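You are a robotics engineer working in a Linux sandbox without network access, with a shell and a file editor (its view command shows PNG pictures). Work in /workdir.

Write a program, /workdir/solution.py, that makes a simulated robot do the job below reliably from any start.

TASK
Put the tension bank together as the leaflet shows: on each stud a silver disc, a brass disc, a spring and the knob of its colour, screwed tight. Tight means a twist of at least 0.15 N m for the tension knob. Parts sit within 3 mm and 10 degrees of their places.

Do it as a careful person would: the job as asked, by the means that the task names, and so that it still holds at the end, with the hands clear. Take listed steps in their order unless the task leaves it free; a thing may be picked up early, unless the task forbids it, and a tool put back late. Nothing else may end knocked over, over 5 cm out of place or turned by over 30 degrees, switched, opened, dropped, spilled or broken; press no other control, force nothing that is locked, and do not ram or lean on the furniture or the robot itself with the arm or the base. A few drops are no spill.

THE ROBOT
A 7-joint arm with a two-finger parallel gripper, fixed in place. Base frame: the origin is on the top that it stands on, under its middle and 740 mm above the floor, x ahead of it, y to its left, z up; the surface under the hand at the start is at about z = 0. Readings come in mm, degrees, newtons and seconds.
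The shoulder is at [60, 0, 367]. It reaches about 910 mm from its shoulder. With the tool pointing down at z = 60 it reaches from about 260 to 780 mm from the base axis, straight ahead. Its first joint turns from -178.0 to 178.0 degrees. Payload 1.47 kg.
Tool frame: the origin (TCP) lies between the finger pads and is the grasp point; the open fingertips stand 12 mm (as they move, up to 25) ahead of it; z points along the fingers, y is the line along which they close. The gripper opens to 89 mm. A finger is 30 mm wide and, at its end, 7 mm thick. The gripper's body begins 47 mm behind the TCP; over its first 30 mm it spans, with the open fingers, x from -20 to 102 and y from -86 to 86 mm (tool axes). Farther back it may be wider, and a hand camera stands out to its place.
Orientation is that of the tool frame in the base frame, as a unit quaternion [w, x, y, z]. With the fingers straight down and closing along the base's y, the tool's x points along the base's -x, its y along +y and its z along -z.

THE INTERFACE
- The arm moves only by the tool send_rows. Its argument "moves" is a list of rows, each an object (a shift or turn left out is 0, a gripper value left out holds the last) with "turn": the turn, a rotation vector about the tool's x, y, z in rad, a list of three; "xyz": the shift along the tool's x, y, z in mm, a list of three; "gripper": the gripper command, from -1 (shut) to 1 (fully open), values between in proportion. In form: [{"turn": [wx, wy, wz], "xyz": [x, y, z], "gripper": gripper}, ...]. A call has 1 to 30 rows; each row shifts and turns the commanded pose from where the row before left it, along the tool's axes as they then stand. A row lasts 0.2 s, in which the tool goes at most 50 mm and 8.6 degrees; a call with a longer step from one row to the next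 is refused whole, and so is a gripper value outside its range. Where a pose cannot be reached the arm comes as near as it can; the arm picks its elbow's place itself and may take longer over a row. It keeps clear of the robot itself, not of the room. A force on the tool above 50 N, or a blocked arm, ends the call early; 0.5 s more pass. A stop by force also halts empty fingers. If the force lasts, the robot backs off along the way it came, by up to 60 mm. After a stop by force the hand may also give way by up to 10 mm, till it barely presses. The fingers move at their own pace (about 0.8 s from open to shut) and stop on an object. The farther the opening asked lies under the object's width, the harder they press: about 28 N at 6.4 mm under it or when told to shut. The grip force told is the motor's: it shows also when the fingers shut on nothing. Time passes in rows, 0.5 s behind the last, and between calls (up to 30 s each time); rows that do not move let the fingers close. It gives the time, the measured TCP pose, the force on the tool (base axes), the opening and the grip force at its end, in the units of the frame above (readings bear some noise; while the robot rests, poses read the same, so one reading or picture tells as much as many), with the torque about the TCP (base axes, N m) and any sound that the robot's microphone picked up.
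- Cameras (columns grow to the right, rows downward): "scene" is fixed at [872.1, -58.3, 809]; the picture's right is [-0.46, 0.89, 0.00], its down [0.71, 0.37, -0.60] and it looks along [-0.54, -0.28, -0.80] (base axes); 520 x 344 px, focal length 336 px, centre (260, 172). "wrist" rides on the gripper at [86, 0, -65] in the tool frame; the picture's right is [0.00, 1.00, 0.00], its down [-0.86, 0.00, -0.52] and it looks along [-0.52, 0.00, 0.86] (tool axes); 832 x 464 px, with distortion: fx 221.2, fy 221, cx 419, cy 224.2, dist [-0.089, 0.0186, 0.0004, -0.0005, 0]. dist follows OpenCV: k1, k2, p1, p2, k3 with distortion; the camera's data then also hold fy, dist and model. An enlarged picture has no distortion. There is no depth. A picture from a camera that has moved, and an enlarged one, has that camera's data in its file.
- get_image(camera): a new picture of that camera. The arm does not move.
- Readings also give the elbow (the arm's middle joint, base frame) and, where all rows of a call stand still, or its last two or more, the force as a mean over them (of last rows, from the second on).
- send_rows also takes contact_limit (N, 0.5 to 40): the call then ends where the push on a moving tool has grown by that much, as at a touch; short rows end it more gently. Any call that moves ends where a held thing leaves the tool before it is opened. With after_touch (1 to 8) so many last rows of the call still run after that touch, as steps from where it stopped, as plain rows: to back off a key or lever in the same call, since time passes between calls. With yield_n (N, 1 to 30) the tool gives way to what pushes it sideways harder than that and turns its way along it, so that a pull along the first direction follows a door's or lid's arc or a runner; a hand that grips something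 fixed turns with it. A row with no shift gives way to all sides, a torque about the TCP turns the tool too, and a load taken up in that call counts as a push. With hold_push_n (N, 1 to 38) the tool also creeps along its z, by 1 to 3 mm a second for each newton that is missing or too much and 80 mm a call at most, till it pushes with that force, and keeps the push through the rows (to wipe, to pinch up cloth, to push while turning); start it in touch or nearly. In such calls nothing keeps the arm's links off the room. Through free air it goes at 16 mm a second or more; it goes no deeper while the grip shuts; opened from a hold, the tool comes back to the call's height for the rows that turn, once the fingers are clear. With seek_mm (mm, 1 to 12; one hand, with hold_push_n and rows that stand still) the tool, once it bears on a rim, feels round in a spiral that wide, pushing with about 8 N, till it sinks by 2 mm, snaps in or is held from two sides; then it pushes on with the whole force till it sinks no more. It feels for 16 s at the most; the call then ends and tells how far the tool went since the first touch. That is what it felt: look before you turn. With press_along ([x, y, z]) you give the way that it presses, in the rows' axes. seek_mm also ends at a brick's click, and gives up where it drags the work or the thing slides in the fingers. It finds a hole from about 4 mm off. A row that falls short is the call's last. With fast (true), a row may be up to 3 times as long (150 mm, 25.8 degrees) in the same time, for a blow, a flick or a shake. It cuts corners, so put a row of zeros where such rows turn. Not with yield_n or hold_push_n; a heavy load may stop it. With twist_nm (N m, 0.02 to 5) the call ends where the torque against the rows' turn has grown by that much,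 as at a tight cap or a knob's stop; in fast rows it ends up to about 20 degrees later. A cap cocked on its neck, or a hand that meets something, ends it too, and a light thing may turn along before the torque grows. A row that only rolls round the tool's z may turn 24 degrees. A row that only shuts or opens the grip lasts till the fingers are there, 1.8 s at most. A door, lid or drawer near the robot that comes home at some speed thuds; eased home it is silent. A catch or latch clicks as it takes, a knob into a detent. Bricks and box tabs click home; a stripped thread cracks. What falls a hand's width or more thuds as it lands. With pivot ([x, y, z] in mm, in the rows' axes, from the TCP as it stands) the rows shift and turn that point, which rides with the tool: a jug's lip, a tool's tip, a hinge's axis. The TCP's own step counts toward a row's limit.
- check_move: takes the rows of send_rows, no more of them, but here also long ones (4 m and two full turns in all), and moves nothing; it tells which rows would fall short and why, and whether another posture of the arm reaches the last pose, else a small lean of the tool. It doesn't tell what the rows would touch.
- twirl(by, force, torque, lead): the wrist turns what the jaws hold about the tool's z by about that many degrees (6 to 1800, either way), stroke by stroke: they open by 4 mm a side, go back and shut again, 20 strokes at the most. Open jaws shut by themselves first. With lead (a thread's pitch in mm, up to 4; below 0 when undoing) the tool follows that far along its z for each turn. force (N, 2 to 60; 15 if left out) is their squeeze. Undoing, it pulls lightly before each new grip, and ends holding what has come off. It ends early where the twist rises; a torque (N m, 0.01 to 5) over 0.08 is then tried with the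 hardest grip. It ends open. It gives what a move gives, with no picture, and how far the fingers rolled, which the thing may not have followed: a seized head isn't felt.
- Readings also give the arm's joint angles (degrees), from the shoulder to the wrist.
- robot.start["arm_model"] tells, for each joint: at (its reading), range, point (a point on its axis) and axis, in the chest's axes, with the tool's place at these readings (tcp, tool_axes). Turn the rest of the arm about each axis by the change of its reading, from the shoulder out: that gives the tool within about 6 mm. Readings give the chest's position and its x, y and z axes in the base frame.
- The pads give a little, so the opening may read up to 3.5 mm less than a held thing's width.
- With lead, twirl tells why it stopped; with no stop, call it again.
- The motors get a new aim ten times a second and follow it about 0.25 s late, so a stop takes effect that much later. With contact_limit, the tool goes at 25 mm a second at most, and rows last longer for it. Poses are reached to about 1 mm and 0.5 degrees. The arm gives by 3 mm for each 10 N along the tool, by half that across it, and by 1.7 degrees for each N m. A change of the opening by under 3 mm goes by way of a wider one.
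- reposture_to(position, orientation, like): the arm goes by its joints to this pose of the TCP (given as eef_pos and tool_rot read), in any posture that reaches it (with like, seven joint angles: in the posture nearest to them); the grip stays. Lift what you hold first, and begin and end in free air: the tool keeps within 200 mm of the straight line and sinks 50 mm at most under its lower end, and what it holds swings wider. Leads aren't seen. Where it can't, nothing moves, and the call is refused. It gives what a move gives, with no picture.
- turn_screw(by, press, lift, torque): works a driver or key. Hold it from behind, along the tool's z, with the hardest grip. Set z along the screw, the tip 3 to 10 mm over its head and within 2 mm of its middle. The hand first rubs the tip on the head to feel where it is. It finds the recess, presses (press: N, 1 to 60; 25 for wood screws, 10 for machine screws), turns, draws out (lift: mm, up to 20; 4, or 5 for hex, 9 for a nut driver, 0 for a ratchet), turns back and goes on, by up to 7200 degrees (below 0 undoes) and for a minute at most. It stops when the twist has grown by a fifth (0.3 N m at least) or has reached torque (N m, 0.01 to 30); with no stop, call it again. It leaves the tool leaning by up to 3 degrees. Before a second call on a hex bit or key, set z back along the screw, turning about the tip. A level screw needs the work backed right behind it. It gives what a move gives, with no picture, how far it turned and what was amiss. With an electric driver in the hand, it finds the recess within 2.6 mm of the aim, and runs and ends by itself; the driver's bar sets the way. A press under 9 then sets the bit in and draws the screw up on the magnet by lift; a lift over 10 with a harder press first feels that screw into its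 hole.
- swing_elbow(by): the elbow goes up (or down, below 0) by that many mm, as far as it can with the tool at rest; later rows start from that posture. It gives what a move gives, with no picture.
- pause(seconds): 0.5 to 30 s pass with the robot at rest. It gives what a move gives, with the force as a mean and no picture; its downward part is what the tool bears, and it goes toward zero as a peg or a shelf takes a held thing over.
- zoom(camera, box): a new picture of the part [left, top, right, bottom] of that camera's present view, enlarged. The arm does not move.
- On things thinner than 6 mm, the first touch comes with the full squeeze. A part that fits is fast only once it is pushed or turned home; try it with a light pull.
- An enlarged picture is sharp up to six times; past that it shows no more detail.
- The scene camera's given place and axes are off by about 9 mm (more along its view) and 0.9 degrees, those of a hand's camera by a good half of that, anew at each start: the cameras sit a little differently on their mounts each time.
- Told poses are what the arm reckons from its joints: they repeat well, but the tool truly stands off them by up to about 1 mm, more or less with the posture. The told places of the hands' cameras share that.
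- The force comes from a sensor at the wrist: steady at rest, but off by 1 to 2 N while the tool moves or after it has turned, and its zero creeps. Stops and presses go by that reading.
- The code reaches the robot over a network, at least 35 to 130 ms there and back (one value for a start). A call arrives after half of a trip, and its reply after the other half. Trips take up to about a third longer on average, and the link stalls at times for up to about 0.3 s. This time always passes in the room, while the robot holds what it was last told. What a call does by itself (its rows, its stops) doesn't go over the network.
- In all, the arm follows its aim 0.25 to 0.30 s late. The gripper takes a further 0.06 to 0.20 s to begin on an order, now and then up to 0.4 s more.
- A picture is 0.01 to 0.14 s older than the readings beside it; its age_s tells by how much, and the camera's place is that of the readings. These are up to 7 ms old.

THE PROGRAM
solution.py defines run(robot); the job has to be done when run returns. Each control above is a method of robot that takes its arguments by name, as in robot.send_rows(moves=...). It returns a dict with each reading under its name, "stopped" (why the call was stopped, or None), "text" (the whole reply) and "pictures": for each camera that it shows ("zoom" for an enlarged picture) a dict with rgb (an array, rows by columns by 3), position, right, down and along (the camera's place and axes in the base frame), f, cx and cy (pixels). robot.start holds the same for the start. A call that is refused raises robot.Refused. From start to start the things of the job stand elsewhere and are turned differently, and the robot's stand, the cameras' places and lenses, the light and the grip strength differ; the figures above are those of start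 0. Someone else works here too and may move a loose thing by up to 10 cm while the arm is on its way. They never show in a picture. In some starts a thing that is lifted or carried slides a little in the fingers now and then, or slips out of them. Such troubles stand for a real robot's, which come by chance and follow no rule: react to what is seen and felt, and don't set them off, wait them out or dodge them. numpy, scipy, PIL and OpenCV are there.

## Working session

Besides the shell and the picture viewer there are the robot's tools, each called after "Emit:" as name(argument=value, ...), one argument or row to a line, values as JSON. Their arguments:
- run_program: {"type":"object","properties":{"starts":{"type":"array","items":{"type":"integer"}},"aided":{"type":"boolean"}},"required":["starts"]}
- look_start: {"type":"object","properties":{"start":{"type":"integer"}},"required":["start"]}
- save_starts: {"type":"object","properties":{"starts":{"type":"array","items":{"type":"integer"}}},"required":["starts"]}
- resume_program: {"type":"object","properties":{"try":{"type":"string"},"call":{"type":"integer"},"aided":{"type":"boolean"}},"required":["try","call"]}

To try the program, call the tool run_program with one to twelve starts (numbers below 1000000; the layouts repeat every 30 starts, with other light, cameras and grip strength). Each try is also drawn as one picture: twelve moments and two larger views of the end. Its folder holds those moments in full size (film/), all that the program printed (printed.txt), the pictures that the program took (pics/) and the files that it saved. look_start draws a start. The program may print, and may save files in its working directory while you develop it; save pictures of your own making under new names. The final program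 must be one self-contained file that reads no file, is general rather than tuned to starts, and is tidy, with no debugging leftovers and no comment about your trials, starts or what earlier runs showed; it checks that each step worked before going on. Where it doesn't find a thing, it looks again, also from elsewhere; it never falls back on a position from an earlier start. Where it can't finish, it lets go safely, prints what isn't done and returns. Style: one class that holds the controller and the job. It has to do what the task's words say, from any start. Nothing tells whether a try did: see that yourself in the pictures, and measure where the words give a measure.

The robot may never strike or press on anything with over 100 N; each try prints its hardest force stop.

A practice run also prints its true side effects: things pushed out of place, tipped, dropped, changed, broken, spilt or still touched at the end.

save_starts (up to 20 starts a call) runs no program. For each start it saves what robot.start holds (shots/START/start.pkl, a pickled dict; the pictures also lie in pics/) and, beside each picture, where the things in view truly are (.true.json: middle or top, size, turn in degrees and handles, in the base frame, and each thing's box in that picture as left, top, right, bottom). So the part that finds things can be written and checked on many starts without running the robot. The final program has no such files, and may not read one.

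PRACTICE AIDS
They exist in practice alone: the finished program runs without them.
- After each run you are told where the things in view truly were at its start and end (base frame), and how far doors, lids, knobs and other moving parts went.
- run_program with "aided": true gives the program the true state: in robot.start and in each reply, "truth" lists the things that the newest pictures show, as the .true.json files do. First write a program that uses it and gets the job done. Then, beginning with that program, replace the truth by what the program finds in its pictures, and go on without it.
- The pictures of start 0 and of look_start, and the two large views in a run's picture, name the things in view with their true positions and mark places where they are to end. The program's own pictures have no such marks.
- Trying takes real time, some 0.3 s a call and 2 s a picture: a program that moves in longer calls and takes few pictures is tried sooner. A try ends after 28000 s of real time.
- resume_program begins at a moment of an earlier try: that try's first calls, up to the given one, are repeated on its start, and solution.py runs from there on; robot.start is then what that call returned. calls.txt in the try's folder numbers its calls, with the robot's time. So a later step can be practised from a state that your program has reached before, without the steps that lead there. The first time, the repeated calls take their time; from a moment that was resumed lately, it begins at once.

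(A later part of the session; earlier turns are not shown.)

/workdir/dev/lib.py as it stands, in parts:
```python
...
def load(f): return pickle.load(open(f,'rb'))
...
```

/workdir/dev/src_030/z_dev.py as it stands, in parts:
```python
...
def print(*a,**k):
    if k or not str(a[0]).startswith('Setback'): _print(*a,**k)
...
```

Emit:
run_program(
  starts=[2000,2001,2002,2003,2004,2005,2006,2007,2008,2009,2010,2011],
  aided=false,
)

```text
start 2000: the program ran to its end; ended at 1294 s after 527 calls; force stops 0; side effects: none; picture: runs/031_start2000/film.png
truly, at the start (base frame, mm): lower tension disc middle [250.0, 420.0, 19.0], turned 0.0 degrees; upper tension disc middle [640.0, 420.0, 19.0], turned 0.0 degrees; cone spring middle [133.0, 331.0, 16.0], turned 126.0 degrees; lower tension disc middle [185.0, 420.0, 19.0], turned 0.0 degrees; upper tension disc middle [705.0, 420.0, 19.0], turned 0.0 degrees; cone spring middle [347.0, 454.0, 16.0], turned 72.0 degrees; lower tension disc middle [250.0, 355.0, 19.0], turned 0.0 degrees; upper tension disc middle [640.0, 355.0, 19.0], turned 0.0 degrees; cone spring middle [453.0, 422.0, 16.0], turned -160.0 degrees; lower tension disc middle [185.0, 355.0, 19.0], turned 0.0 degrees; upper tension disc middle [705.0, 355.0, 19.0], turned 0.0 degrees; cone spring middle [402.0, 451.0, 16.0], turned -17.0 degrees; tension knob middle [457.0, 125.0, 8.0], turned 37.0 degrees; tension knob middle [587.0, 454.0, 16.0], turned 74.0 degrees; tension knob middle [395.0, 208.0, 16.0], turned -107.0 degrees; tension knob middle [797.0, 236.0, 16.0], turned -120.0 degrees
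truly, at the end (base frame, mm): lower tension disc middle [478.0, 334.0, 30.0], turned -30.0 degrees; upper tension disc middle [348.0, 334.0, 35.0], turned 9.0 degrees; cone spring middle [541.0, 334.0, 46.0], turned 83.0 degrees; lower tension disc middle [348.0, 334.0, 30.0], turned -27.0 degrees; upper tension disc middle [413.0, 334.0, 35.0], turned 9.0 degrees; cone spring middle [479.0, 335.0, 46.0], turned 71.0 degrees; lower tension disc middle [542.0, 335.0, 30.0], turned -31.0 degrees; upper tension disc middle [477.0, 334.0, 35.0], turned 6.0 degrees; cone spring middle [349.0, 335.0, 46.0], turned -155.0 degrees; lower tension disc middle [412.0, 335.0, 30.0], turned -31.0 degrees; upper tension disc middle [542.0, 335.0, 35.0], turned 6.0 degrees; cone spring middle [412.0, 336.0, 46.0], turned 7.0 degrees; tension knob middle [347.0, 335.0, 62.0], turned -37.0 degrees; tension knob middle [412.0, 335.0, 62.0], turned -17.0 degrees; tension knob middle [477.0, 335.0, 62.0], turned -125.0 degrees; tension knob middle [542.0, 335.0, 62.0], turned -128.0 degrees
The tension bank is assembled and tight.

start 2001: the program ran to its end; ended at 1292 s after 519 calls; force stops 0; side effects: none; picture: runs/031_start2001/film.png
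truly, at the start (base frame, mm): lower tension disc middle [250.0, 420.0, 19.0], turned 0.0 degrees; upper tension disc middle [640.0, 420.0, 19.0], turned 0.0 degrees; cone spring middle [484.0, 448.0, 16.0], turned -90.0 degrees; lower tension disc middle [185.0, 420.0, 19.0], turned 0.0 degrees; upper tension disc middle [705.0, 420.0, 19.0], turned 0.0 degrees; cone spring middle [113.0, 404.0, 16.0], turned 38.0 degrees; lower tension disc middle [250.0, 355.0, 19.0], turned 0.0 degrees; upper tension disc middle [640.0, 355.0, 19.0], turned 0.0 degrees; cone spring middle [513.0, 132.0, 8.0], turned -45.0 degrees; lower tension disc middle [185.0, 355.0, 19.0], turned 0.0 degrees; upper tension disc middle [705.0, 355.0, 19.0], turned 0.0 degrees; cone spring middle [469.0, 146.0, 16.0], turned -94.0 degrees; tension knob middle [678.0, 292.0, 16.0], turned -19.0 degrees; tension knob middle [654.0, 188.0, 16.0], turned -22.0 degrees; tension knob middle [753.0, 397.0, 16.0], turned 165.0 degrees; tension knob middle [390.0, 421.0, 16.0], turned -98.0 degrees
truly, at the end (base frame, mm): lower tension disc middle [478.0, 335.0, 30.0], turned -47.0 degrees; upper tension disc middle [543.0, 335.0, 35.0], turned -4.0 degrees; cone spring middle [348.0, 335.0, 46.0], turned -87.0 degrees; lower tension disc middle [347.0, 335.0, 30.0], turned -27.0 degrees; upper tension disc middle [412.0, 335.0, 35.0], turned 17.0 degrees; cone spring middle [479.0, 335.0, 46.0], turned -5.0 degrees; lower tension disc middle [543.0, 334.0, 30.0], turned -29.0 degrees; upper tension disc middle [477.0, 334.0, 35.0], turned 7.0 degrees; cone spring middle [543.0, 335.0, 46.0], turned -95.0 degrees; lower tension disc middle [413.0, 334.0, 30.0], turned -33.0 degrees; upper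 tension disc middle [347.0, 334.0, 35.0], turned 20.0 degrees; cone spring middle [413.0, 335.0, 46.0], turned -69.0 degrees; tension knob middle [348.0, 335.0, 62.0], turned -23.0 degrees; tension knob middle [413.0, 335.0, 62.0], turned -25.0 degrees; tension knob middle [478.0, 335.0, 62.0], turned 143.0 degrees; tension knob middle [543.0, 335.0, 62.0], turned -143.0 degrees
Setback: what looked like a silver disc is a brass disc
The tension bank is assembled and tight.

start 2002: the program ran to its end; ended at 1311 s after 520 calls; force stops 0; side effects: none; picture: runs/031_start2002/film.png
truly, at the start (base frame, mm): lower tension disc middle [403.0, 191.0, 19.0], turned -45.0 degrees; upper tension disc middle [679.0, -85.0, 19.0], turned -45.0 degrees; cone spring middle [591.0, 49.0, 16.0], turned 158.0 degrees; lower tension disc middle [357.0, 237.0, 19.0], turned -45.0 degrees; upper tension disc middle [725.0, -131.0, 19.0], turned -45.0 degrees; cone spring middle [359.0, -92.0, 16.0], turned -96.0 degrees; lower tension disc middle [357.0, 145.0, 19.0], turned -45.0 degrees; upper tension disc middle [633.0, -131.0, 19.0], turned -45.0 degrees; cone spring middle [261.0, 233.0, 16.0], turned -43.0 degrees; lower tension disc middle [311.0, 191.0, 19.0], turned -45.0 degrees; upper tension disc middle [679.0, -177.0, 19.0], turned -45.0 degrees; cone spring middle [190.0, -10.0, 8.0], turned 44.0 degrees; tension knob middle [791.0, -178.0, 16.0], turned 133.0 degrees; tension knob middle [617.0, -176.0, 16.0], turned 136.0 degrees; tension knob middle [629.0, -318.0, 16.0], turned 78.0 degrees; tension knob middle [482.0, -301.0, 8.0], turned -14.0 degrees
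truly, at the end (base frame, mm): lower tension disc middle [458.0, 16.0, 30.0], turned -74.0 degrees; upper tension disc middle [412.0, 62.0, 35.0], turned -22.0 degrees; cone spring middle [412.0, 61.0, 46.0], turned 168.0 degrees; lower tension disc middle [503.0, -30.0, 30.0], turned -84.0 degrees; upper tension disc middle [458.0, 16.0, 35.0], turned -34.0 degrees; cone spring middle [459.0, 16.0, 46.0], turned -64.0 degrees; lower tension disc middle [549.0, -77.0, 30.0], turned -82.0 degrees; upper tension disc middle [504.0, -30.0, 35.0], turned -80.0 degrees; cone spring middle [505.0, -30.0, 46.0], turned -97.0 degrees; lower tension disc middle [411.0, 61.0, 30.0], turned -68.0 degrees; upper tension disc middle [550.0, -76.0, 35.0], turned -38.0 degrees; cone spring middle [549.0, -76.0, 46.0], turned 12.0 degrees; tension knob middle [411.0, 62.0, 62.0], turned 113.0 degrees; tension knob middle [457.0, 16.0, 62.0], turned 91.0 degrees; tension knob middle [503.0, -30.0, 62.0], turned 76.0 degrees; tension knob middle [549.0, -76.0, 62.0], turned -99.0 degrees
The tension bank is assembled and tight.

start 2003: the program ran to its end; ended at 1362 s after 589 calls; force stops 0; side effects: none; picture: runs/031_start2003/film.png
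truly, at the start (base frame, mm): lower tension disc middle [438.0, 156.0, 19.0], turned -45.0 degrees; upper tension disc middle [714.0, -120.0, 19.0], turned -45.0 degrees; cone spring middle [191.0, -8.0, 8.0], turned 133.0 degrees; lower tension disc middle [392.0, 202.0, 19.0], turned -45.0 degrees; upper tension disc middle [760.0, -166.0, 19.0], turned -45.0 degrees; cone spring middle [249.0, -59.0, 12.0], turned -158.0 degrees; lower tension disc middle [392.0, 110.0, 19.0], turned -45.0 degrees; upper tension disc middle [668.0, -166.0, 19.0], turned -45.0 degrees; cone spring middle [513.0, 105.0, 16.0], turned 64.0 degrees; lower tension disc middle [346.0, 156.0, 19.0], turned -45.0 degrees; upper tension disc middle [714.0, -212.0, 19.0], turned -45.0 degrees; cone spring middle [433.0, 250.0, 8.0], turned 154.0 degrees; tension knob middle [564.0, 40.0, 16.0], turned -55.0 degrees; tension knob middle [319.0, -88.0, 16.0], turned -98.0 degrees; tension knob middle [631.0, -44.0, 16.0], turned 83.0 degrees; tension knob middle [730.0, -337.0, 16.0], turned -69.0 degrees
truly, at the end (base frame, mm): lower tension disc middle [493.0, -20.0, 30.0], turned -74.0 degrees; upper tension disc middle [447.0, 26.0, 35.0], turned -40.0 degrees; cone spring middle [586.0, -112.0, 46.0], turned 101.0 degrees; lower tension disc middle [447.0, 26.0, 30.0], turned -70.0 degrees; upper tension disc middle [539.0, -66.0, 35.0], turned -40.0 degrees; cone spring middle [540.0, -66.0, 46.0], turned -30.0 degrees; lower tension disc middle [585.0, -112.0, 30.0], turned -76.0 degrees; upper tension disc middle [493.0, -20.0, 35.0], turned -36.0 degrees; cone spring middle [448.0, 26.0, 46.0], turned 57.0 degrees; lower tension disc middle [539.0, -66.0, 30.0], turned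 -83.0 degrees; upper tension disc middle [585.0, -112.0, 35.0], turned -38.0 degrees; cone spring middle [494.0, -20.0, 46.0], turned 112.0 degrees; tension knob middle [447.0, 26.0, 62.0], turned -86.0 degrees; tension knob middle [493.0, -20.0, 62.0], turned -109.0 degrees; tension knob middle [539.0, -66.0, 62.0], turned 19.0 degrees; tension knob middle [585.0, -112.0, 62.0], turned -83.0 degrees
Setback: a spring has moved, or is hidden from over it
The tension bank is assembled and tight.

start 2004: the program ran to its end; ended at 1247 s after 494 calls; force stops 0; side effects: none; picture: runs/031_start2004/film.png
truly, at the start (base frame, mm): lower tension disc middle [300.0, 420.0, 19.0], turned 0.0 degrees; upper tension disc middle [690.0, 420.0, 19.0], turned 0.0 degrees; cone spring middle [391.0, 444.0, 16.0], turned 28.0 degrees; lower tension disc middle [235.0, 420.0, 19.0], turned 0.0 degrees; upper tension disc middle [755.0, 420.0, 19.0], turned 0.0 degrees; cone spring middle [229.0, 463.0, 16.0], turned -60.0 degrees; lower tension disc middle [300.0, 355.0, 19.0], turned 0.0 degrees; upper tension disc middle [690.0, 355.0, 19.0], turned 0.0 degrees; cone spring middle [524.0, 70.0, 8.0], turned 121.0 degrees; lower tension disc middle [235.0, 355.0, 19.0], turned 0.0 degrees; upper tension disc middle [755.0, 355.0, 19.0], turned 0.0 degrees; cone spring middle [444.0, 450.0, 16.0], turned 160.0 degrees; tension knob middle [739.0, 130.0, 8.0], turned 96.0 degrees; tension knob middle [708.0, 177.0, 16.0], turned -92.0 degrees; tension knob middle [527.0, 219.0, 16.0], turned -127.0 degrees; tension knob middle [466.0, 185.0, 16.0], turned -82.0 degrees
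truly, at the end (base frame, mm): lower tension disc middle [462.0, 334.0, 30.0], turned -31.0 degrees; upper tension disc middle [463.0, 334.0, 35.0], turned 6.0 degrees; cone spring middle [462.0, 334.0, 46.0], turned 17.0 degrees; lower tension disc middle [398.0, 335.0, 30.0], turned -25.0 degrees; upper tension disc middle [397.0, 334.0, 35.0], turned 13.0 degrees; cone spring middle [528.0, 334.0, 46.0], turned -106.0 degrees; lower tension disc middle [593.0, 335.0, 30.0], turned -23.0 degrees; upper tension disc middle [528.0, 335.0, 35.0], turned 20.0 degrees; cone spring middle [593.0, 336.0, 46.0], turned 144.0 degrees; lower tension disc middle [527.0, 335.0, 30.0], turned -29.0 degrees; upper tension disc middle [593.0, 335.0, 35.0], turned 7.0 degrees; cone spring middle [398.0, 336.0, 46.0], turned 157.0 degrees; tension knob middle [398.0, 334.0, 62.0], turned 16.0 degrees; tension knob middle [463.0, 335.0, 62.0], turned -96.0 degrees; tension knob middle [528.0, 335.0, 62.0], turned -149.0 degrees; tension knob middle [593.0, 335.0, 62.0], turned -106.0 degrees
The tension bank is assembled and tight.

start 2005: the program ran to its end; ended at 1260 s after 528 calls; force stops 0; side effects: none; picture: runs/031_start2005/film.png
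truly, at the start (base frame, mm): lower tension disc middle [200.0, 420.0, 19.0], turned 0.0 degrees; upper tension disc middle [590.0, 420.0, 19.0], turned 0.0 degrees; cone spring middle [265.0, 193.0, 16.0], turned 100.0 degrees; lower tension disc middle [135.0, 420.0, 19.0], turned 0.0 degrees; upper tension disc middle [655.0, 420.0, 19.0], turned 0.0 degrees; cone spring middle [36.0, 357.0, 16.0], turned -88.0 degrees; lower tension disc middle [200.0, 355.0, 19.0], turned 0.0 degrees; upper tension disc middle [590.0, 355.0, 19.0], turned 0.0 degrees; cone spring middle [392.0, 148.0, 16.0], turned -136.0 degrees; lower tension disc middle [135.0, 355.0, 19.0], turned 0.0 degrees; upper tension disc middle [655.0, 355.0, 19.0], turned 0.0 degrees; cone spring middle [77.0, 268.0, 16.0], turned -7.0 degrees; tension knob middle [718.0, 304.0, 16.0], turned 122.0 degrees; tension knob middle [321.0, 230.0, 16.0], turned 8.0 degrees; tension knob middle [593.0, 135.0, 11.0], turned 111.0 degrees; tension knob middle [490.0, 208.0, 16.0], turned 81.0 degrees
truly, at the end (base frame, mm): lower tension disc middle [428.0, 335.0, 30.0], turned -35.0 degrees; upper tension disc middle [297.0, 335.0, 35.0], turned 12.0 degrees; cone spring middle [429.0, 335.0, 46.0], turned 110.0 degrees; lower tension disc middle [297.0, 335.0, 30.0], turned -18.0 degrees; upper tension disc middle [428.0, 334.0, 35.0], turned 4.0 degrees; cone spring middle [493.0, 336.0, 46.0], turned -145.0 degrees; lower tension disc middle [493.0, 334.0, 30.0], turned -35.0 degrees; upper tension disc middle [362.0, 334.0, 35.0], turned 12.0 degrees; cone spring middle [363.0, 334.0, 46.0], turned -111.0 degrees; lower tension disc middle [363.0, 334.0, 30.0], turned -25.0 degrees; upper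 tension disc middle [493.0, 335.0, 35.0], turned 7.0 degrees; cone spring middle [297.0, 335.0, 46.0], turned -39.0 degrees; tension knob middle [298.0, 334.0, 62.0], turned 122.0 degrees; tension knob middle [363.0, 334.0, 62.0], turned -13.0 degrees; tension knob middle [428.0, 334.0, 62.0], turned 34.0 degrees; tension knob middle [493.0, 334.0, 62.0], turned 64.0 degrees
The tension bank is assembled and tight.

start 2006: the program ran to its end; ended at 1368 s after 584 calls; force stops 0; side effects: none; picture: runs/031_start2006/film.png
truly, at the start (base frame, mm): lower tension disc middle [420.0, 550.0, 19.0], turned -90.0 degrees; upper tension disc middle [420.0, 160.0, 19.0], turned -90.0 degrees; cone spring middle [146.0, 250.0, 16.0], turned 38.0 degrees; lower tension disc middle [420.0, 615.0, 19.0], turned -90.0 degrees; upper tension disc middle [420.0, 95.0, 19.0], turned -90.0 degrees; cone spring middle [256.0, 292.0, 16.0], turned 134.0 degrees; lower tension disc middle [355.0, 550.0, 19.0], turned -90.0 degrees; upper tension disc middle [355.0, 160.0, 19.0], turned -90.0 degrees; cone spring middle [154.0, 393.0, 16.0], turned 29.0 degrees; lower tension disc middle [355.0, 615.0, 19.0], turned -90.0 degrees; upper tension disc middle [355.0, 95.0, 19.0], turned -90.0 degrees; cone spring middle [207.0, 337.0, 16.0], turned 151.0 degrees; tension knob middle [577.0, 109.0, 8.0], turned 72.0 degrees; tension knob middle [261.0, 445.0, 16.0], turned -72.0 degrees; tension knob middle [351.0, 18.0, 16.0], turned -102.0 degrees; tension knob middle [445.0, 218.0, 16.0], turned 164.0 degrees
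truly, at the end (base frame, mm): lower tension disc middle [335.0, 387.0, 30.0], turned -45.0 degrees; upper tension disc middle [335.0, 387.0, 35.0], turned -15.0 degrees; cone spring middle [336.0, 322.0, 46.0], turned 28.0 degrees; lower tension disc middle [336.0, 452.0, 30.0], turned -61.0 degrees; upper tension disc middle [335.0, 322.0, 35.0], turned -100.0 degrees; cone spring middle [336.0, 258.0, 46.0], turned 156.0 degrees; lower tension disc middle [335.0, 257.0, 30.0], turned -149.0 degrees; upper tension disc middle [336.0, 258.0, 35.0], turned -120.0 degrees; cone spring middle [336.0, 452.0, 46.0], turned 9.0 degrees; lower tension disc middle [335.0, 322.0, 30.0], turned -62.0 degrees; upper tension disc middle [335.0, 452.0, 35.0], turned -44.0 degrees; cone spring middle [336.0, 388.0, 46.0], turned 137.0 degrees; tension knob middle [335.0, 452.0, 62.0], turned 89.0 degrees; tension knob middle [335.0, 387.0, 62.0], turned -121.0 degrees; tension knob middle [335.0, 322.0, 62.0], turned -85.0 degrees; tension knob middle [335.0, 257.0, 62.0], turned 124.0 degrees
Setback: the green knob is not tight yet
The tension bank is assembled and tight.

start 2007: the program ran to its end; ended at 1602 s after 685 calls; force stops 0; side effects: none; picture: runs/031_start2007/film.png
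truly, at the start (base frame, mm): lower tension disc middle [403.0, 191.0, 19.0], turned -45.0 degrees; upper tension disc middle [679.0, -85.0, 19.0], turned -45.0 degrees; cone spring middle [451.0, -107.0, 16.0], turned 74.0 degrees; lower tension disc middle [357.0, 237.0, 19.0], turned -45.0 degrees; upper tension disc middle [725.0, -131.0, 19.0], turned -45.0 degrees; cone spring middle [547.0, 45.0, 16.0], turned 76.0 degrees; lower tension disc middle [357.0, 145.0, 19.0], turned -45.0 degrees; upper tension disc middle [633.0, -131.0, 19.0], turned -45.0 degrees; cone spring middle [398.0, 284.0, 8.0], turned -155.0 degrees; lower tension disc middle [311.0, 191.0, 19.0], turned -45.0 degrees; upper tension disc middle [679.0, -177.0, 19.0], turned -45.0 degrees; cone spring middle [335.0, 38.0, 16.0], turned -65.0 degrees; tension knob middle [512.0, -185.0, 16.0], turned -57.0 degrees; tension knob middle [513.0, -267.0, 16.0], turned 74.0 degrees; tension knob middle [583.0, -168.0, 16.0], turned -35.0 degrees; tension knob middle [761.0, -219.0, 16.0], turned -14.0 degrees
truly, at the end (base frame, mm): lower tension disc middle [457.0, 16.0, 30.0], turned -74.0 degrees; upper tension disc middle [412.0, 62.0, 35.0], turned -34.0 degrees; cone spring middle [412.0, 62.0, 46.0], turned 99.0 degrees; lower tension disc middle [411.0, 61.0, 30.0], turned -70.0 degrees; upper tension disc middle [458.0, 15.0, 35.0], turned -33.0 degrees; cone spring middle [459.0, 16.0, 46.0], turned 68.0 degrees; lower tension disc middle [549.0, -76.0, 30.0], turned -82.0 degrees; upper tension disc middle [504.0, -31.0, 35.0], turned -37.0 degrees; cone spring middle [550.0, -75.0, 46.0], turned 59.0 degrees; lower tension disc middle [504.0, -30.0, 30.0], turned -82.0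 degrees; upper tension disc middle [550.0, -76.0, 35.0], turned -38.0 degrees; cone spring middle [505.0, -30.0, 46.0], turned 36.0 degrees; tension knob middle [412.0, 62.0, 62.0], turned -71.0 degrees; tension knob middle [458.0, 16.0, 62.0], turned 78.0 degrees; tension knob middle [504.0, -30.0, 62.0], turned -49.0 degrees; tension knob middle [550.0, -76.0, 62.0], turned -40.0 degrees
Setback: a move ended early (the held thing left the tool; the commanded pose is now the measured one)
Setback: a move ended early (the held thing left the tool; the commanded pose is now the measured one)
Setback: a spring has moved, or is hidden from over it
Setback: a move ended early (the held thing left the tool; the commanded pose is now the measured one)
The tension bank is assembled and tight.

start 2008: the program ran to its end; ended at 1268 s after 530 calls; force stops 0; side effects: none; picture: runs/031_start2008/film.png
truly, at the start (base frame, mm): lower tension disc middle [200.0, 420.0, 19.0], turned 0.0 degrees; upper tension disc middle [590.0, 420.0, 19.0], turned 0.0 degrees; cone spring middle [332.0, 128.0, 8.0], turned 19.0 degrees; lower tension disc middle [135.0, 420.0, 19.0], turned 0.0 degrees; upper tension disc middle [655.0, 420.0, 19.0], turned 0.0 degrees; cone spring middle [274.0, 263.0, 16.0], turned -7.0 degrees; lower tension disc middle [200.0, 355.0, 19.0], turned 0.0 degrees; upper tension disc middle [590.0, 355.0, 19.0], turned 0.0 degrees; cone spring middle [445.0, 187.0, 16.0], turned 125.0 degrees; lower tension disc middle [135.0, 355.0, 19.0], turned 0.0 degrees; upper tension disc middle [655.0, 355.0, 19.0], turned 0.0 degrees; cone spring middle [261.0, 178.0, 16.0], turned -164.0 degrees; tension knob middle [501.0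, 434.0, 16.0], turned 38.0 degrees; tension knob middle [745.0, 213.0, 16.0], turned 143.0 degrees; tension knob middle [413.0, 258.0, 16.0], turned -7.0 degrees; tension knob middle [354.0, 261.0, 16.0], turned 161.0 degrees
truly, at the end (base frame, mm): lower tension disc middle [363.0, 335.0, 30.0], turned -31.0 degrees; upper tension disc middle [298.0, 335.0, 35.0], turned 13.0 degrees; cone spring middle [427.0, 335.0, 46.0], turned -25.0 degrees; lower tension disc middle [297.0, 335.0, 30.0], turned -17.0 degrees; upper tension disc middle [363.0, 334.0, 35.0], turned 10.0 degrees; cone spring middle [363.0, 336.0, 46.0], turned -20.0 degrees; lower tension disc middle [492.0, 335.0, 30.0], turned -37.0 degrees; upper tension disc middle [428.0, 335.0, 35.0], turned 6.0 degrees; cone spring middle [298.0, 336.0, 46.0], turned 166.0 degrees; lower tension disc middle [428.0, 334.0, 30.0], turned -34.0 degrees; upper tension disc middle [493.0, 334.0, 35.0], turned 5.0 degrees; cone spring middle [492.0, 334.0, 46.0], turned -165.0 degrees; tension knob middle [298.0, 335.0, 62.0], turned 18.0 degrees; tension knob middle [363.0, 335.0, 62.0], turned 149.0 degrees; tension knob middle [428.0, 335.0, 62.0], turned -66.0 degrees; tension knob middle [493.0, 335.0, 62.0], turned 81.0 degrees
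Setback: what looked like a brass disc is a yellow knob
Setback: the blue knob is not tight yet
The tension bank is assembled and tight.

start 2009: the program ran to its end; ended at 1350 s after 575 calls; force stops 0; side effects: none; picture: runs/031_start2009/film.png
truly, at the start (base frame, mm): lower tension disc middle [200.0, 420.0, 19.0], turned 0.0 degrees; upper tension disc middle [590.0, 420.0, 19.0], turned 0.0 degrees; cone spring middle [62.0, 300.0, 16.0], turned -30.0 degrees; lower tension disc middle [135.0, 420.0, 19.0], turned 0.0 degrees; upper tension disc middle [655.0, 420.0, 19.0], turned 0.0 degrees; cone spring middle [266.0, 263.0, 16.0], turned -148.0 degrees; lower tension disc middle [200.0, 355.0, 19.0], turned 0.0 degrees; upper tension disc middle [590.0, 355.0, 19.0], turned 0.0 degrees; cone spring middle [167.0, 309.0, 16.0], turned -31.0 degrees; lower tension disc middle [135.0, 355.0, 19.0], turned 0.0 degrees; upper tension disc middle [655.0, 355.0, 19.0], turned 0.0 degrees; cone spring middle [255.0, 170.0, 16.0], turned -176.0 degrees; tension knob middle [351.0, 176.0, 16.0], turned -165.0 degrees; tension knob middle [567.0, 170.0, 16.0], turned 105.0 degrees; tension knob middle [707.0, 487.0, 14.0], turned -176.0 degrees; tension knob middle [751.0, 233.0, 16.0], turned 19.0 degrees
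truly, at the end (base frame, mm): lower tension disc middle [363.0, 335.0, 30.0], turned -29.0 degrees; upper tension disc middle [298.0, 335.0, 35.0], turned 12.0 degrees; cone spring middle [363.0, 335.0, 46.0], turned -64.0 degrees; lower tension disc middle [298.0, 335.0, 30.0], turned -18.0 degrees; upper tension disc middle [362.0, 335.0, 35.0], turned 9.0 degrees; cone spring middle [298.0, 336.0, 46.0], turned -150.0 degrees; lower tension disc middle [493.0, 334.0, 30.0], turned -36.0 degrees; upper tension disc middle [427.0, 334.0, 35.0], turned 6.0 degrees; cone spring middle [427.0, 336.0, 46.0], turned -70.0 degrees; lower tension disc middle [427.0, 334.0, 30.0], turned -30.0 degrees; upper tension disc middle [493.0, 335.0, 35.0], turned 6.0 degrees; cone spring middle [492.0, 333.0, 46.0], turned 143.0 degrees; tension knob middle [298.0, 335.0, 62.0], turned 176.0 degrees; tension knob middle [363.0, 335.0, 62.0], turned 102.0 degrees; tension knob middle [428.0, 335.0, 62.0], turned 29.0 degrees; tension knob middle [493.0, 335.0, 62.0], turned 8.0 degrees
The tension bank is assembled and tight.

start 2010: the program ran to its end; ended at 1313 s after 541 calls; force stops 0; side effects: none; picture: runs/031_start2010/film.png
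truly, at the start (base frame, mm): lower tension disc middle [550.0, -420.0, 19.0], turned 180.0 degrees; upper tension disc middle [160.0, -420.0, 19.0], turned 180.0 degrees; cone spring middle [361.0, -261.0, 16.0], turned 65.0 degrees; lower tension disc middle [615.0, -420.0, 19.0], turned 180.0 degrees; upper tension disc middle [95.0, -420.0, 19.0], turned 180.0 degrees; cone spring middle [391.0, -452.0, 16.0], turned -107.0 degrees; lower tension disc middle [550.0, -355.0, 19.0], turned 180.0 degrees; upper tension disc middle [160.0, -355.0, 19.0], turned 180.0 degrees; cone spring middle [348.0, -200.0, 16.0], turned -58.0 degrees; lower tension disc middle [615.0, -355.0, 19.0], turned 180.0 degrees; upper tension disc middle [95.0, -355.0, 19.0], turned 180.0 degrees; cone spring middle [652.0, -128.0, 8.0], turned -55.0 degrees; tension knob middle [231.0, -420.0, 16.0], turned 140.0 degrees; tension knob middle [162.0, -163.0, 16.0], turned 163.0 degrees; tension knob middle [9.0, -435.0, 16.0], turned -42.0 degrees; tension knob middle [282.0, -425.0, 16.0], turned -114.0 degrees
truly, at the end (base frame, mm): lower tension disc middle [257.0, -335.0, 30.0], turned 136.0 degrees; upper tension disc middle [258.0, -335.0, 35.0], turned 165.0 degrees; cone spring middle [387.0, -335.0, 46.0], turned 105.0 degrees; lower tension disc middle [322.0, -335.0, 30.0], turned 124.0 degrees; upper tension disc middle [452.0, -335.0, 35.0], turned 178.0 degrees; cone spring middle [323.0, -336.0, 46.0], turned -121.0 degrees; lower tension disc middle [387.0, -335.0, 30.0], turned 118.0 degrees; upper tension disc middle [322.0, -335.0, 35.0], turned 159.0 degrees; cone spring middle [257.0, -336.0, 46.0], turned -83.0 degrees; upper tension disc middle [387.0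, -335.0, 35.0], turned 172.0 degrees; cone spring middle [452.0, -335.0, 46.0], turned -19.0 degrees; tension knob middle [452.0, -335.0, 62.0], turned 127.0 degrees; tension knob middle [387.0, -335.0, 62.0], turned 96.0 degrees; tension knob middle [322.0, -335.0, 62.0], turned -27.0 degrees; tension knob middle [257.0, -335.0, 62.0], turned -136.0 degrees; tension bank middle [355.0, -335.0, 38.0], turned 180.0 degrees
Setback: what looked like a brass disc is a yellow knob
The tension bank is assembled and tight.

start 2011: the program ran to its end; ended at 1384 s after 575 calls; force stops 0; side effects: none; picture: runs/031_start2011/film.png
truly, at the start (base frame, mm): lower tension disc middle [403.0, 191.0, 19.0], turned -45.0 degrees; upper tension disc middle [679.0, -85.0, 19.0], turned -45.0 degrees; cone spring middle [462.0, -139.0, 16.0], turned -3.0 degrees; lower tension disc middle [357.0, 237.0, 19.0], turned -45.0 degrees; upper tension disc middle [725.0, -131.0, 19.0], turned -45.0 degrees; cone spring middle [392.0, -132.0, 16.0], turned -141.0 degrees; lower tension disc middle [357.0, 145.0, 19.0], turned -45.0 degrees; upper tension disc middle [633.0, -131.0, 19.0], turned -45.0 degrees; cone spring middle [416.0, -57.0, 16.0], turned 147.0 degrees; lower tension disc middle [311.0, 191.0, 19.0], turned -45.0 degrees; upper tension disc middle [679.0, -177.0, 19.0], turned -45.0 degrees; cone spring middle [489.0, 100.0, 16.0], turned 124.0 degrees; tension knob middle [693.0, -266.0, 16.0], turned 78.0 degrees; tension knob middle [590.0, 21.0, 16.0], turned -83.0 degrees; tension knob middle [317.0, -98.0, 16.0], turned 20.0 degrees; tension knob middle [617.0, -240.0, 16.0], turned -140.0 degrees
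truly, at the end (base frame, mm): lower tension disc middle [411.0, 61.0, 30.0], turned -65.0 degrees; upper tension disc middle [412.0, 62.0, 35.0], turned -31.0 degrees; cone spring middle [550.0, -76.0, 46.0], turned 13.0 degrees; lower tension disc middle [458.0, 16.0, 30.0], turned -77.0 degrees; upper tension disc middle [457.0, 16.0, 35.0], turned -37.0 degrees; cone spring middle [412.0, 62.0, 46.0], turned -103.0 degrees; lower tension disc middle [504.0, -30.0, 30.0], turned -82.0 degrees; upper tension disc middle [549.0, -76.0, 35.0], turned -42.0 degrees; cone spring middle [458.0, 15.0, 46.0], turned 159.0 degrees; lower tension disc middle [550.0, -77.0, 30.0], turned -86.0 degrees; upper tension disc middle [504.0, -30.0, 35.0], turned -33.0 degrees; cone spring middle [504.0, -30.0, 46.0], turned 107.0 degrees; tension knob middle [412.0, 62.0, 62.0], turned 80.0 degrees; tension knob middle [457.0, 16.0, 62.0], turned -111.0 degrees; tension knob middle [503.0, -30.0, 62.0], turned 10.0 degrees; tension knob middle [549.0, -76.0, 62.0], turned -155.0 degrees
Setback: the yellow knob is not tight yet
The tension bank is assembled and tight.
```

```bash
cd /workdir; ls runs/031_start2006 runs/031_start2006/film | head -40; ls runs/031_start2006/pics | tail -8; grep -n "twirl" runs/031_start2006/calls.txt | cut -c1-300; tail -12 runs/031_start2006/calls.txt | cut -c1-250
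```

```text
runs/031_start2006:
calls.txt
film
film.png
pics
printed.txt
solution.py

runs/031_start2006/film:
00_0s.png
01_43s.png
02_89s.png
03_128s.png
04_187s.png
05_261s.png
06_370s.png
07_511s.png
08_821s.png
09_978s.png
10_1174s.png
11_1368s.png
614_zoom.json
614_zoom.png
617_zoom.json
617_zoom.png
618_zoom.json
618_zoom.png
639_zoom.json
639_zoom.png
398:398 611.0 s twirl
399:399 671.2 s twirl
400:400 694.9 s twirl
451:451 820.7 s twirl
452:452 880.6 s twirl
453:453 905.0 s twirl
476:476 944.8 s twirl
512:512 1054.0 s twirl
513:513 1114.6 s twirl
514:514 1138.1 s twirl
567:567 1266.3 s twirl
568:568 1326.5 s twirl
569:569 1350.0 s twirl
573 1355.8 s send_rows
574 1356.8 s send_rows
575 1357.8 s send_rows
576 1358.9 s send_rows
577 1359.9 s send_rows
578 1360.9 s send_rows
579 1362.0 s send_rows
580 1363.0 s send_rows
581 1364.8 s send_rows
582 1366.0 s send_rows
583 1366.2 s zoom
584 1367.6 s send_rows
```

View /workdir/runs/031_start2010/film.png

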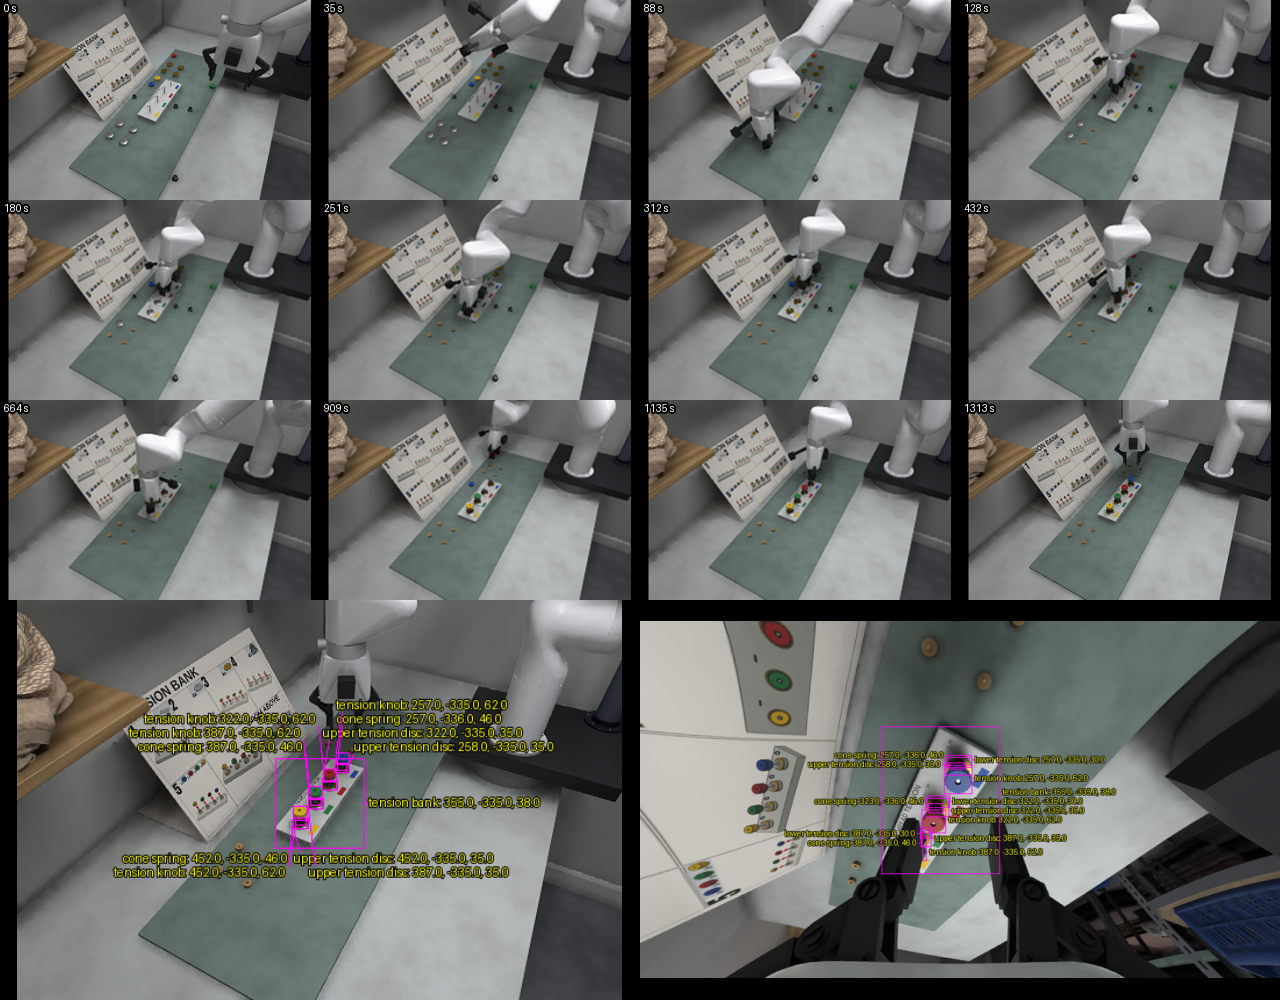

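```bash
cd /workdir; sed -n 448,492p runs/031_start2006/calls.txt | tr '\n' ';'; echo; for s in 2008 2011; do grep -n twirl runs/031_start$s/calls.txt | cut -d: -f2 | tr '\n' ';'; echo; done; cat > dev/t_end.py <<'E'
import sys,glob,json,numpy as np
from PIL import Image,ImageDraw
rows=[]
for d in sorted(glob.glob('runs/%s_*'%sys.argv[1])):
    z=sorted(glob.glob(d+'/pics/*_zoom.png'),key=lambda f:int(f.split('/')[-1].split('_')[0]))
    im=Image.open(z[-1]).convert('RGB'); w,h=im.size
    a=im.crop((w//2-h//2,0,w//2+h//2,h)).resize((200,200))
    f=Image.open(sorted(glob.glob(d+'/film/*.png'))[-1]).convert('RGB')
    f=f.resize((302,200)); t=Image.new('RGB',(502,200)); t.paste(f,(0,0)); t.paste(a,(302,0)); ImageDraw.Draw(t).text((3,3),d[-4:],fill=(255,255,0)); rows.append(np.array(t))
while len(rows)%3: rows.append(0*rows[0])
Image.fromarray(np.vstack([np.hstack(rows[i:i+3]) for i in range(0,len(rows),3)])).save('dev/m.png')
E
python3 dev/t_end.py 031
```

```text
448 752.7 s zoom;449 753.7 s reposture_to;450 756.7 s send_rows;451 820.7 s twirl;452 880.6 s twirl;453 905.0 s twirl;454 907.4 s send_rows;455 908.7 s send_rows;456 909.7 s send_rows;457 910.7 s send_rows;458 911.8 s send_rows;459 912.8 s send_rows;460 913.8 s send_rows;461 914.9 s send_rows;462 915.9 s send_rows;463 916.9 s send_rows;464 918.0 s send_rows;465 919.0 s send_rows;466 920.0 s send_rows;467 921.3 s send_rows;468 922.5 s send_rows;469 922.6 s zoom;470 923.6 s send_rows;471 927.6 s reposture_to;472 927.7 s zoom;473 927.8 s zoom;474 928.8 s reposture_to;475 932.0 s send_rows;476 944.8 s twirl;477 945.8 s send_rows;478 947.5 s send_rows;479 948.6 s send_rows;480 949.6 s send_rows;481 950.9 s send_rows;482 952.1 s send_rows;483 952.2 s zoom;484 954.5 s reposture_to;485 954.6 s zoom;486 957.7 s send_rows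;487 958.8 s reposture_to;488 958.9 s check_move;489 960.1 s send_rows;490 960.2 s zoom;491 962.2 s check_move;492 963.2 s send_rows;
356 538.7 s twirl;357 598.4 s twirl;358 621.7 s twirl;409 745.8 s twirl;410 805.7 s twirl;411 829.2 s twirl;450 937.1 s twirl;451 996.8 s twirl;452 1020.4 s twirl;497 1138.5 s twirl;498 1198.2 s twirl;499 1221.8 s twirl;522 1260.5 s twirl;
396 622.6 s twirl;397 683.3 s twirl;398 707.3 s twirl;421 747.6 s twirl;463 863.9 s twirl;464 924.6 s twirl;465 947.5 s twirl;508 1068.9 s twirl;509 1129.6 s twirl;510 1153.4 s twirl;556 1278.6 s twirl;557 1339.6 s twirl;558 1362.7 s twirl;
```

View /workdir/dev/m.png

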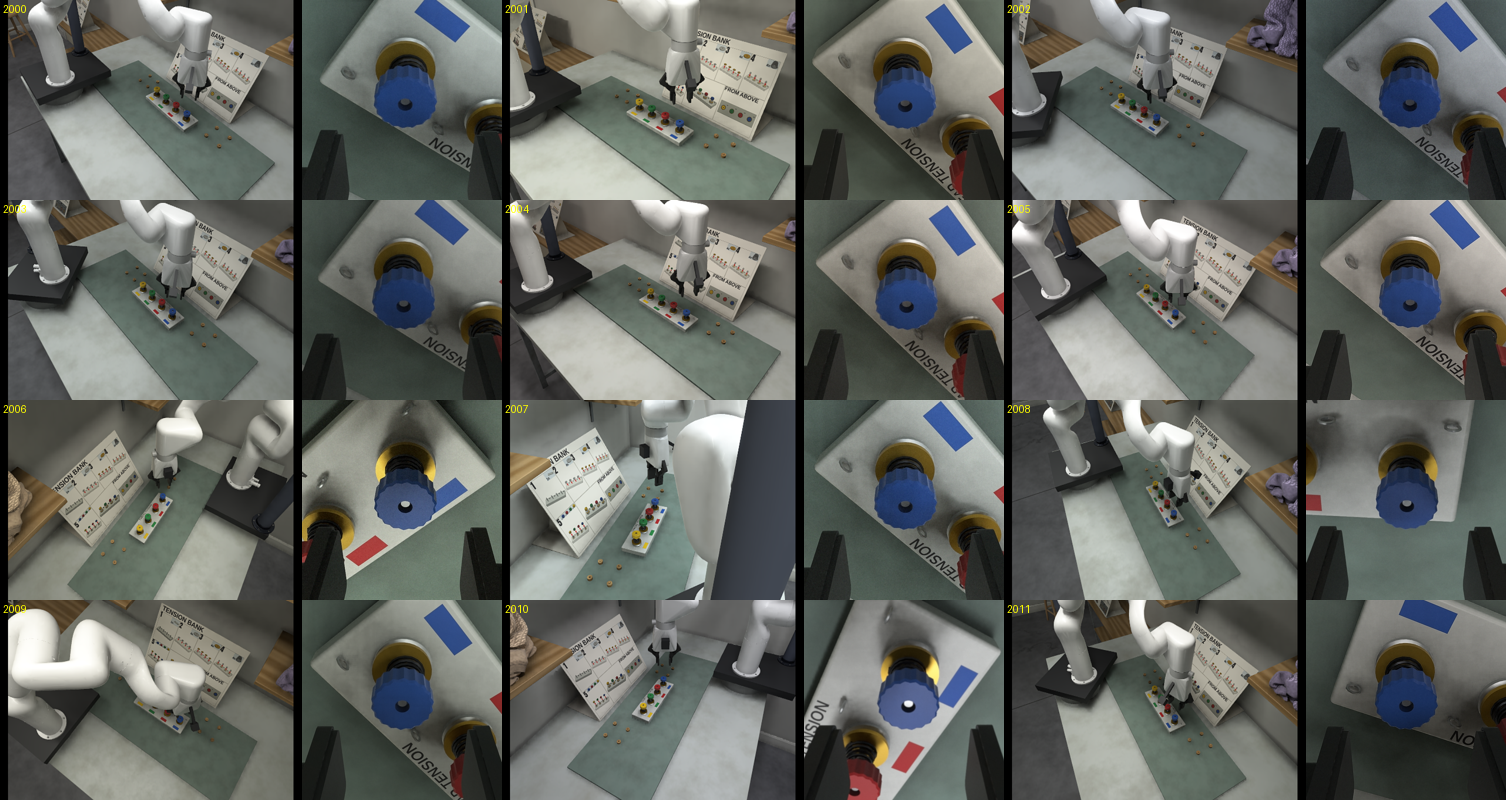

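```bash
cd /workdir; cp solution.py dev/final_031.py; cat > dev/probe.py <<'E'
import numpy as np
from scipy.spatial.transform import Rotation as R
def run(robot):
    st={'r':robot.send_rows(moves=[{'gripper':0.0}])}
    def pose():
        w,x,y,z=st['r']['tool_rot']; return np.array(st['r']['eef_pos']),R.from_quat([x,y,z,w]).as_matrix()
    def go(p,step=20,**k):
        for _ in range(2):
            at,ax=pose(); d=(p-at)@ax; n=int(np.linalg.norm(d)/step)+1
            st['r']=robot.send_rows(moves=[{'xyz':(d/n).tolist()}]*n+[{}],**k)
    def roll(deg):
        n=int(abs(deg)/8)+1; st['r']=robot.send_rows(moves=[{'turn':[0,0,float(np.radians(deg/n))]}]*n+[{},{}])
    def knobs():
        t=robot.get_image(camera='scene')['truth']+robot.get_image(camera='wrist')['truth']
        out={}
        for u in t:
            if u['name']=='tension knob': out[tuple(np.round(np.array(u['centre'][:2])/20))]=u
        return list(out.values())
    ks=knobs(); print({k:v for k,v in ks[0].items()})
    roll(-st['r']['joint angles'][6])
    for u in ks:
        c=np.array(u['centre'],float)
        go(c+[0,0,70]); go(c+[0,0,20.5],step=5)
        free=st['r']['wrist_torque'][2]
        st['r']=robot.send_rows(moves=[{'gripper':-1}]); tq=[]
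        while len(tq)<14 and (not tq or tq[-1]<0.17):
            roll(0.5); tq.append(round(st['r']['wrist_torque'][2]-free,3))
        st['r']=robot.send_rows(moves=[{'gripper':0.0}]); go(c+[0,0,70])
        v=min(knobs(),key=lambda v:np.linalg.norm(np.array(v['centre'])-c))
        print(c,'turn',u.get('turn'),'->',v.get('turn'),tq)
E
cp dev/probe.py solution.py; for s in 2000 2006 2008 2011; do tail -1 runs/031_start$s/calls.txt; done; python3 -c "
import json,glob
print(json.load(open(glob.glob('shots/0/pics/*wrist.true.json')[0]))[:1] if 1 else 0)" 2>&1 | cut -c1-600
```

```text
527 1293.8 s send_rows
584 1367.6 s send_rows
530 1268.2 s send_rows
575 1383.5 s send_rows
Traceback (most recent call last):
  File "<string>", line 3, in <module>
    print(json.load(open(glob.glob('shots/0/pics/*wrist.true.json')[0]))[:1] if 1 else 0)
          ~~~~~~~~~~~~~~~~~~~~~~~~~~~~~~~~~~~~~~~~~~~~~~~~~~~~~~~~~~~~~~^^^^
KeyError: slice(None, 1, None)
```

```bash
cd /workdir; python3 -c "
import json,glob
d=json.load(open(glob.glob('shots/0/pics/*wrist.true.json')[0])); print(str(d)[:500])"
```

```text
{'time_s': 0.0, 'things': [{'name': 'lower tension disc', 'centre': [550.0, -420.0, 19.0], 'size': [32.0, 32.0, 5.0], 'yaw': -180.0, 'tilt': 0, 'foot_top_z': [16.0, 21.0], 'box': [429, 295, 442, 304]}, {'name': 'upper tension disc', 'centre': [160.0, -420.0, 19.0], 'size': [32.0, 32.0, 5.0], 'yaw': -180.0, 'tilt': 0, 'foot_top_z': [16.0, 21.0], 'box': [435, 133, 455, 153]}, {'name': 'cone spring', 'centre': [361.0, -261.0, 16.0], 'size': [22.0, 22.0, 16.0], 'yaw': 66.0, 'tilt': 0, 'foot_top_z': 
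```

Emit:
resume_program(
  try="031_start2006",
  call=584,
  aided=true,
)

```text
start 2006: the program ran to its end; ended at 1438 s after 58 calls; force stops 0; side effects: none; picture: runs/032_start2006/film.png
truly, at the start (base frame, mm): lower tension disc middle [420.0, 550.0, 19.0], turned -90.0 degrees; upper tension disc middle [420.0, 160.0, 19.0], turned -90.0 degrees; cone spring middle [146.0, 250.0, 16.0], turned 38.0 degrees; lower tension disc middle [420.0, 615.0, 19.0], turned -90.0 degrees; upper tension disc middle [420.0, 95.0, 19.0], turned -90.0 degrees; cone spring middle [256.0, 292.0, 16.0], turned 134.0 degrees; lower tension disc middle [355.0, 550.0, 19.0], turned -90.0 degrees; upper tension disc middle [355.0, 160.0, 19.0], turned -90.0 degrees; cone spring middle [154.0, 393.0, 16.0], turned 29.0 degrees; lower tension disc middle [355.0, 615.0, 19.0], turned -90.0 degrees; upper tension disc middle [355.0, 95.0, 19.0], turned -90.0 degrees; cone spring middle [207.0, 337.0, 16.0], turned 151.0 degrees; tension knob middle [577.0, 109.0, 8.0], turned 72.0 degrees; tension knob middle [261.0, 445.0, 16.0], turned -72.0 degrees; tension knob middle [351.0, 18.0, 16.0], turned -102.0 degrees; tension knob middle [445.0, 218.0, 16.0], turned 164.0 degrees
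truly, at the end (base frame, mm): lower tension disc middle [335.0, 387.0, 30.0], turned -45.0 degrees; upper tension disc middle [335.0, 387.0, 35.0], turned -15.0 degrees; cone spring middle [336.0, 322.0, 46.0], turned 28.0 degrees; lower tension disc middle [336.0, 452.0, 30.0], turned -61.0 degrees; upper tension disc middle [335.0, 322.0, 35.0], turned -101.0 degrees; cone spring middle [336.0, 258.0, 46.0], turned 156.0 degrees; lower tension disc middle [335.0, 257.0, 30.0], turned -149.0 degrees; upper tension disc middle [335.0, 258.0, 35.0], turned -120.0 degrees; cone spring middle [336.0, 452.0, 46.0], turned 9.0 degrees; lower tension disc middle [335.0, 322.0, 30.0], turned -62.0 degrees; upper tension disc middle [335.0, 452.0, 35.0], turned -44.0 degrees; cone spring middle [336.0, 388.0, 46.0], turned 137.0 degrees; tension knob middle [335.0, 452.0, 62.0], turned 88.0 degrees; tension knob middle [335.0, 387.0, 62.0], turned -123.0 degrees; tension knob middle [335.0, 322.0, 62.0], turned -85.0 degrees; tension knob middle [335.0, 257.0, 62.0], turned 124.0 degrees
{'name': 'tension knob', 'centre': [335.0, 452.0, 62.0], 'size': [28.0, 28.0, 16.0], 'yaw': 89.0, 'tilt': 0, 'foot_top_z': [54.0, 70.0]}
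[335. 452.  62.] turn None -> None [0.07, 0.08, 0.19]
[335. 387.  62.] turn None -> None [0.09, 0.12, 0.16, 0.11, 0.16, 0.12, 0.2]
[335. 322.  62.] turn None -> None [0.13, 0.08, 0.2]
[335. 257.  62.] turn None -> None [0.2]
```

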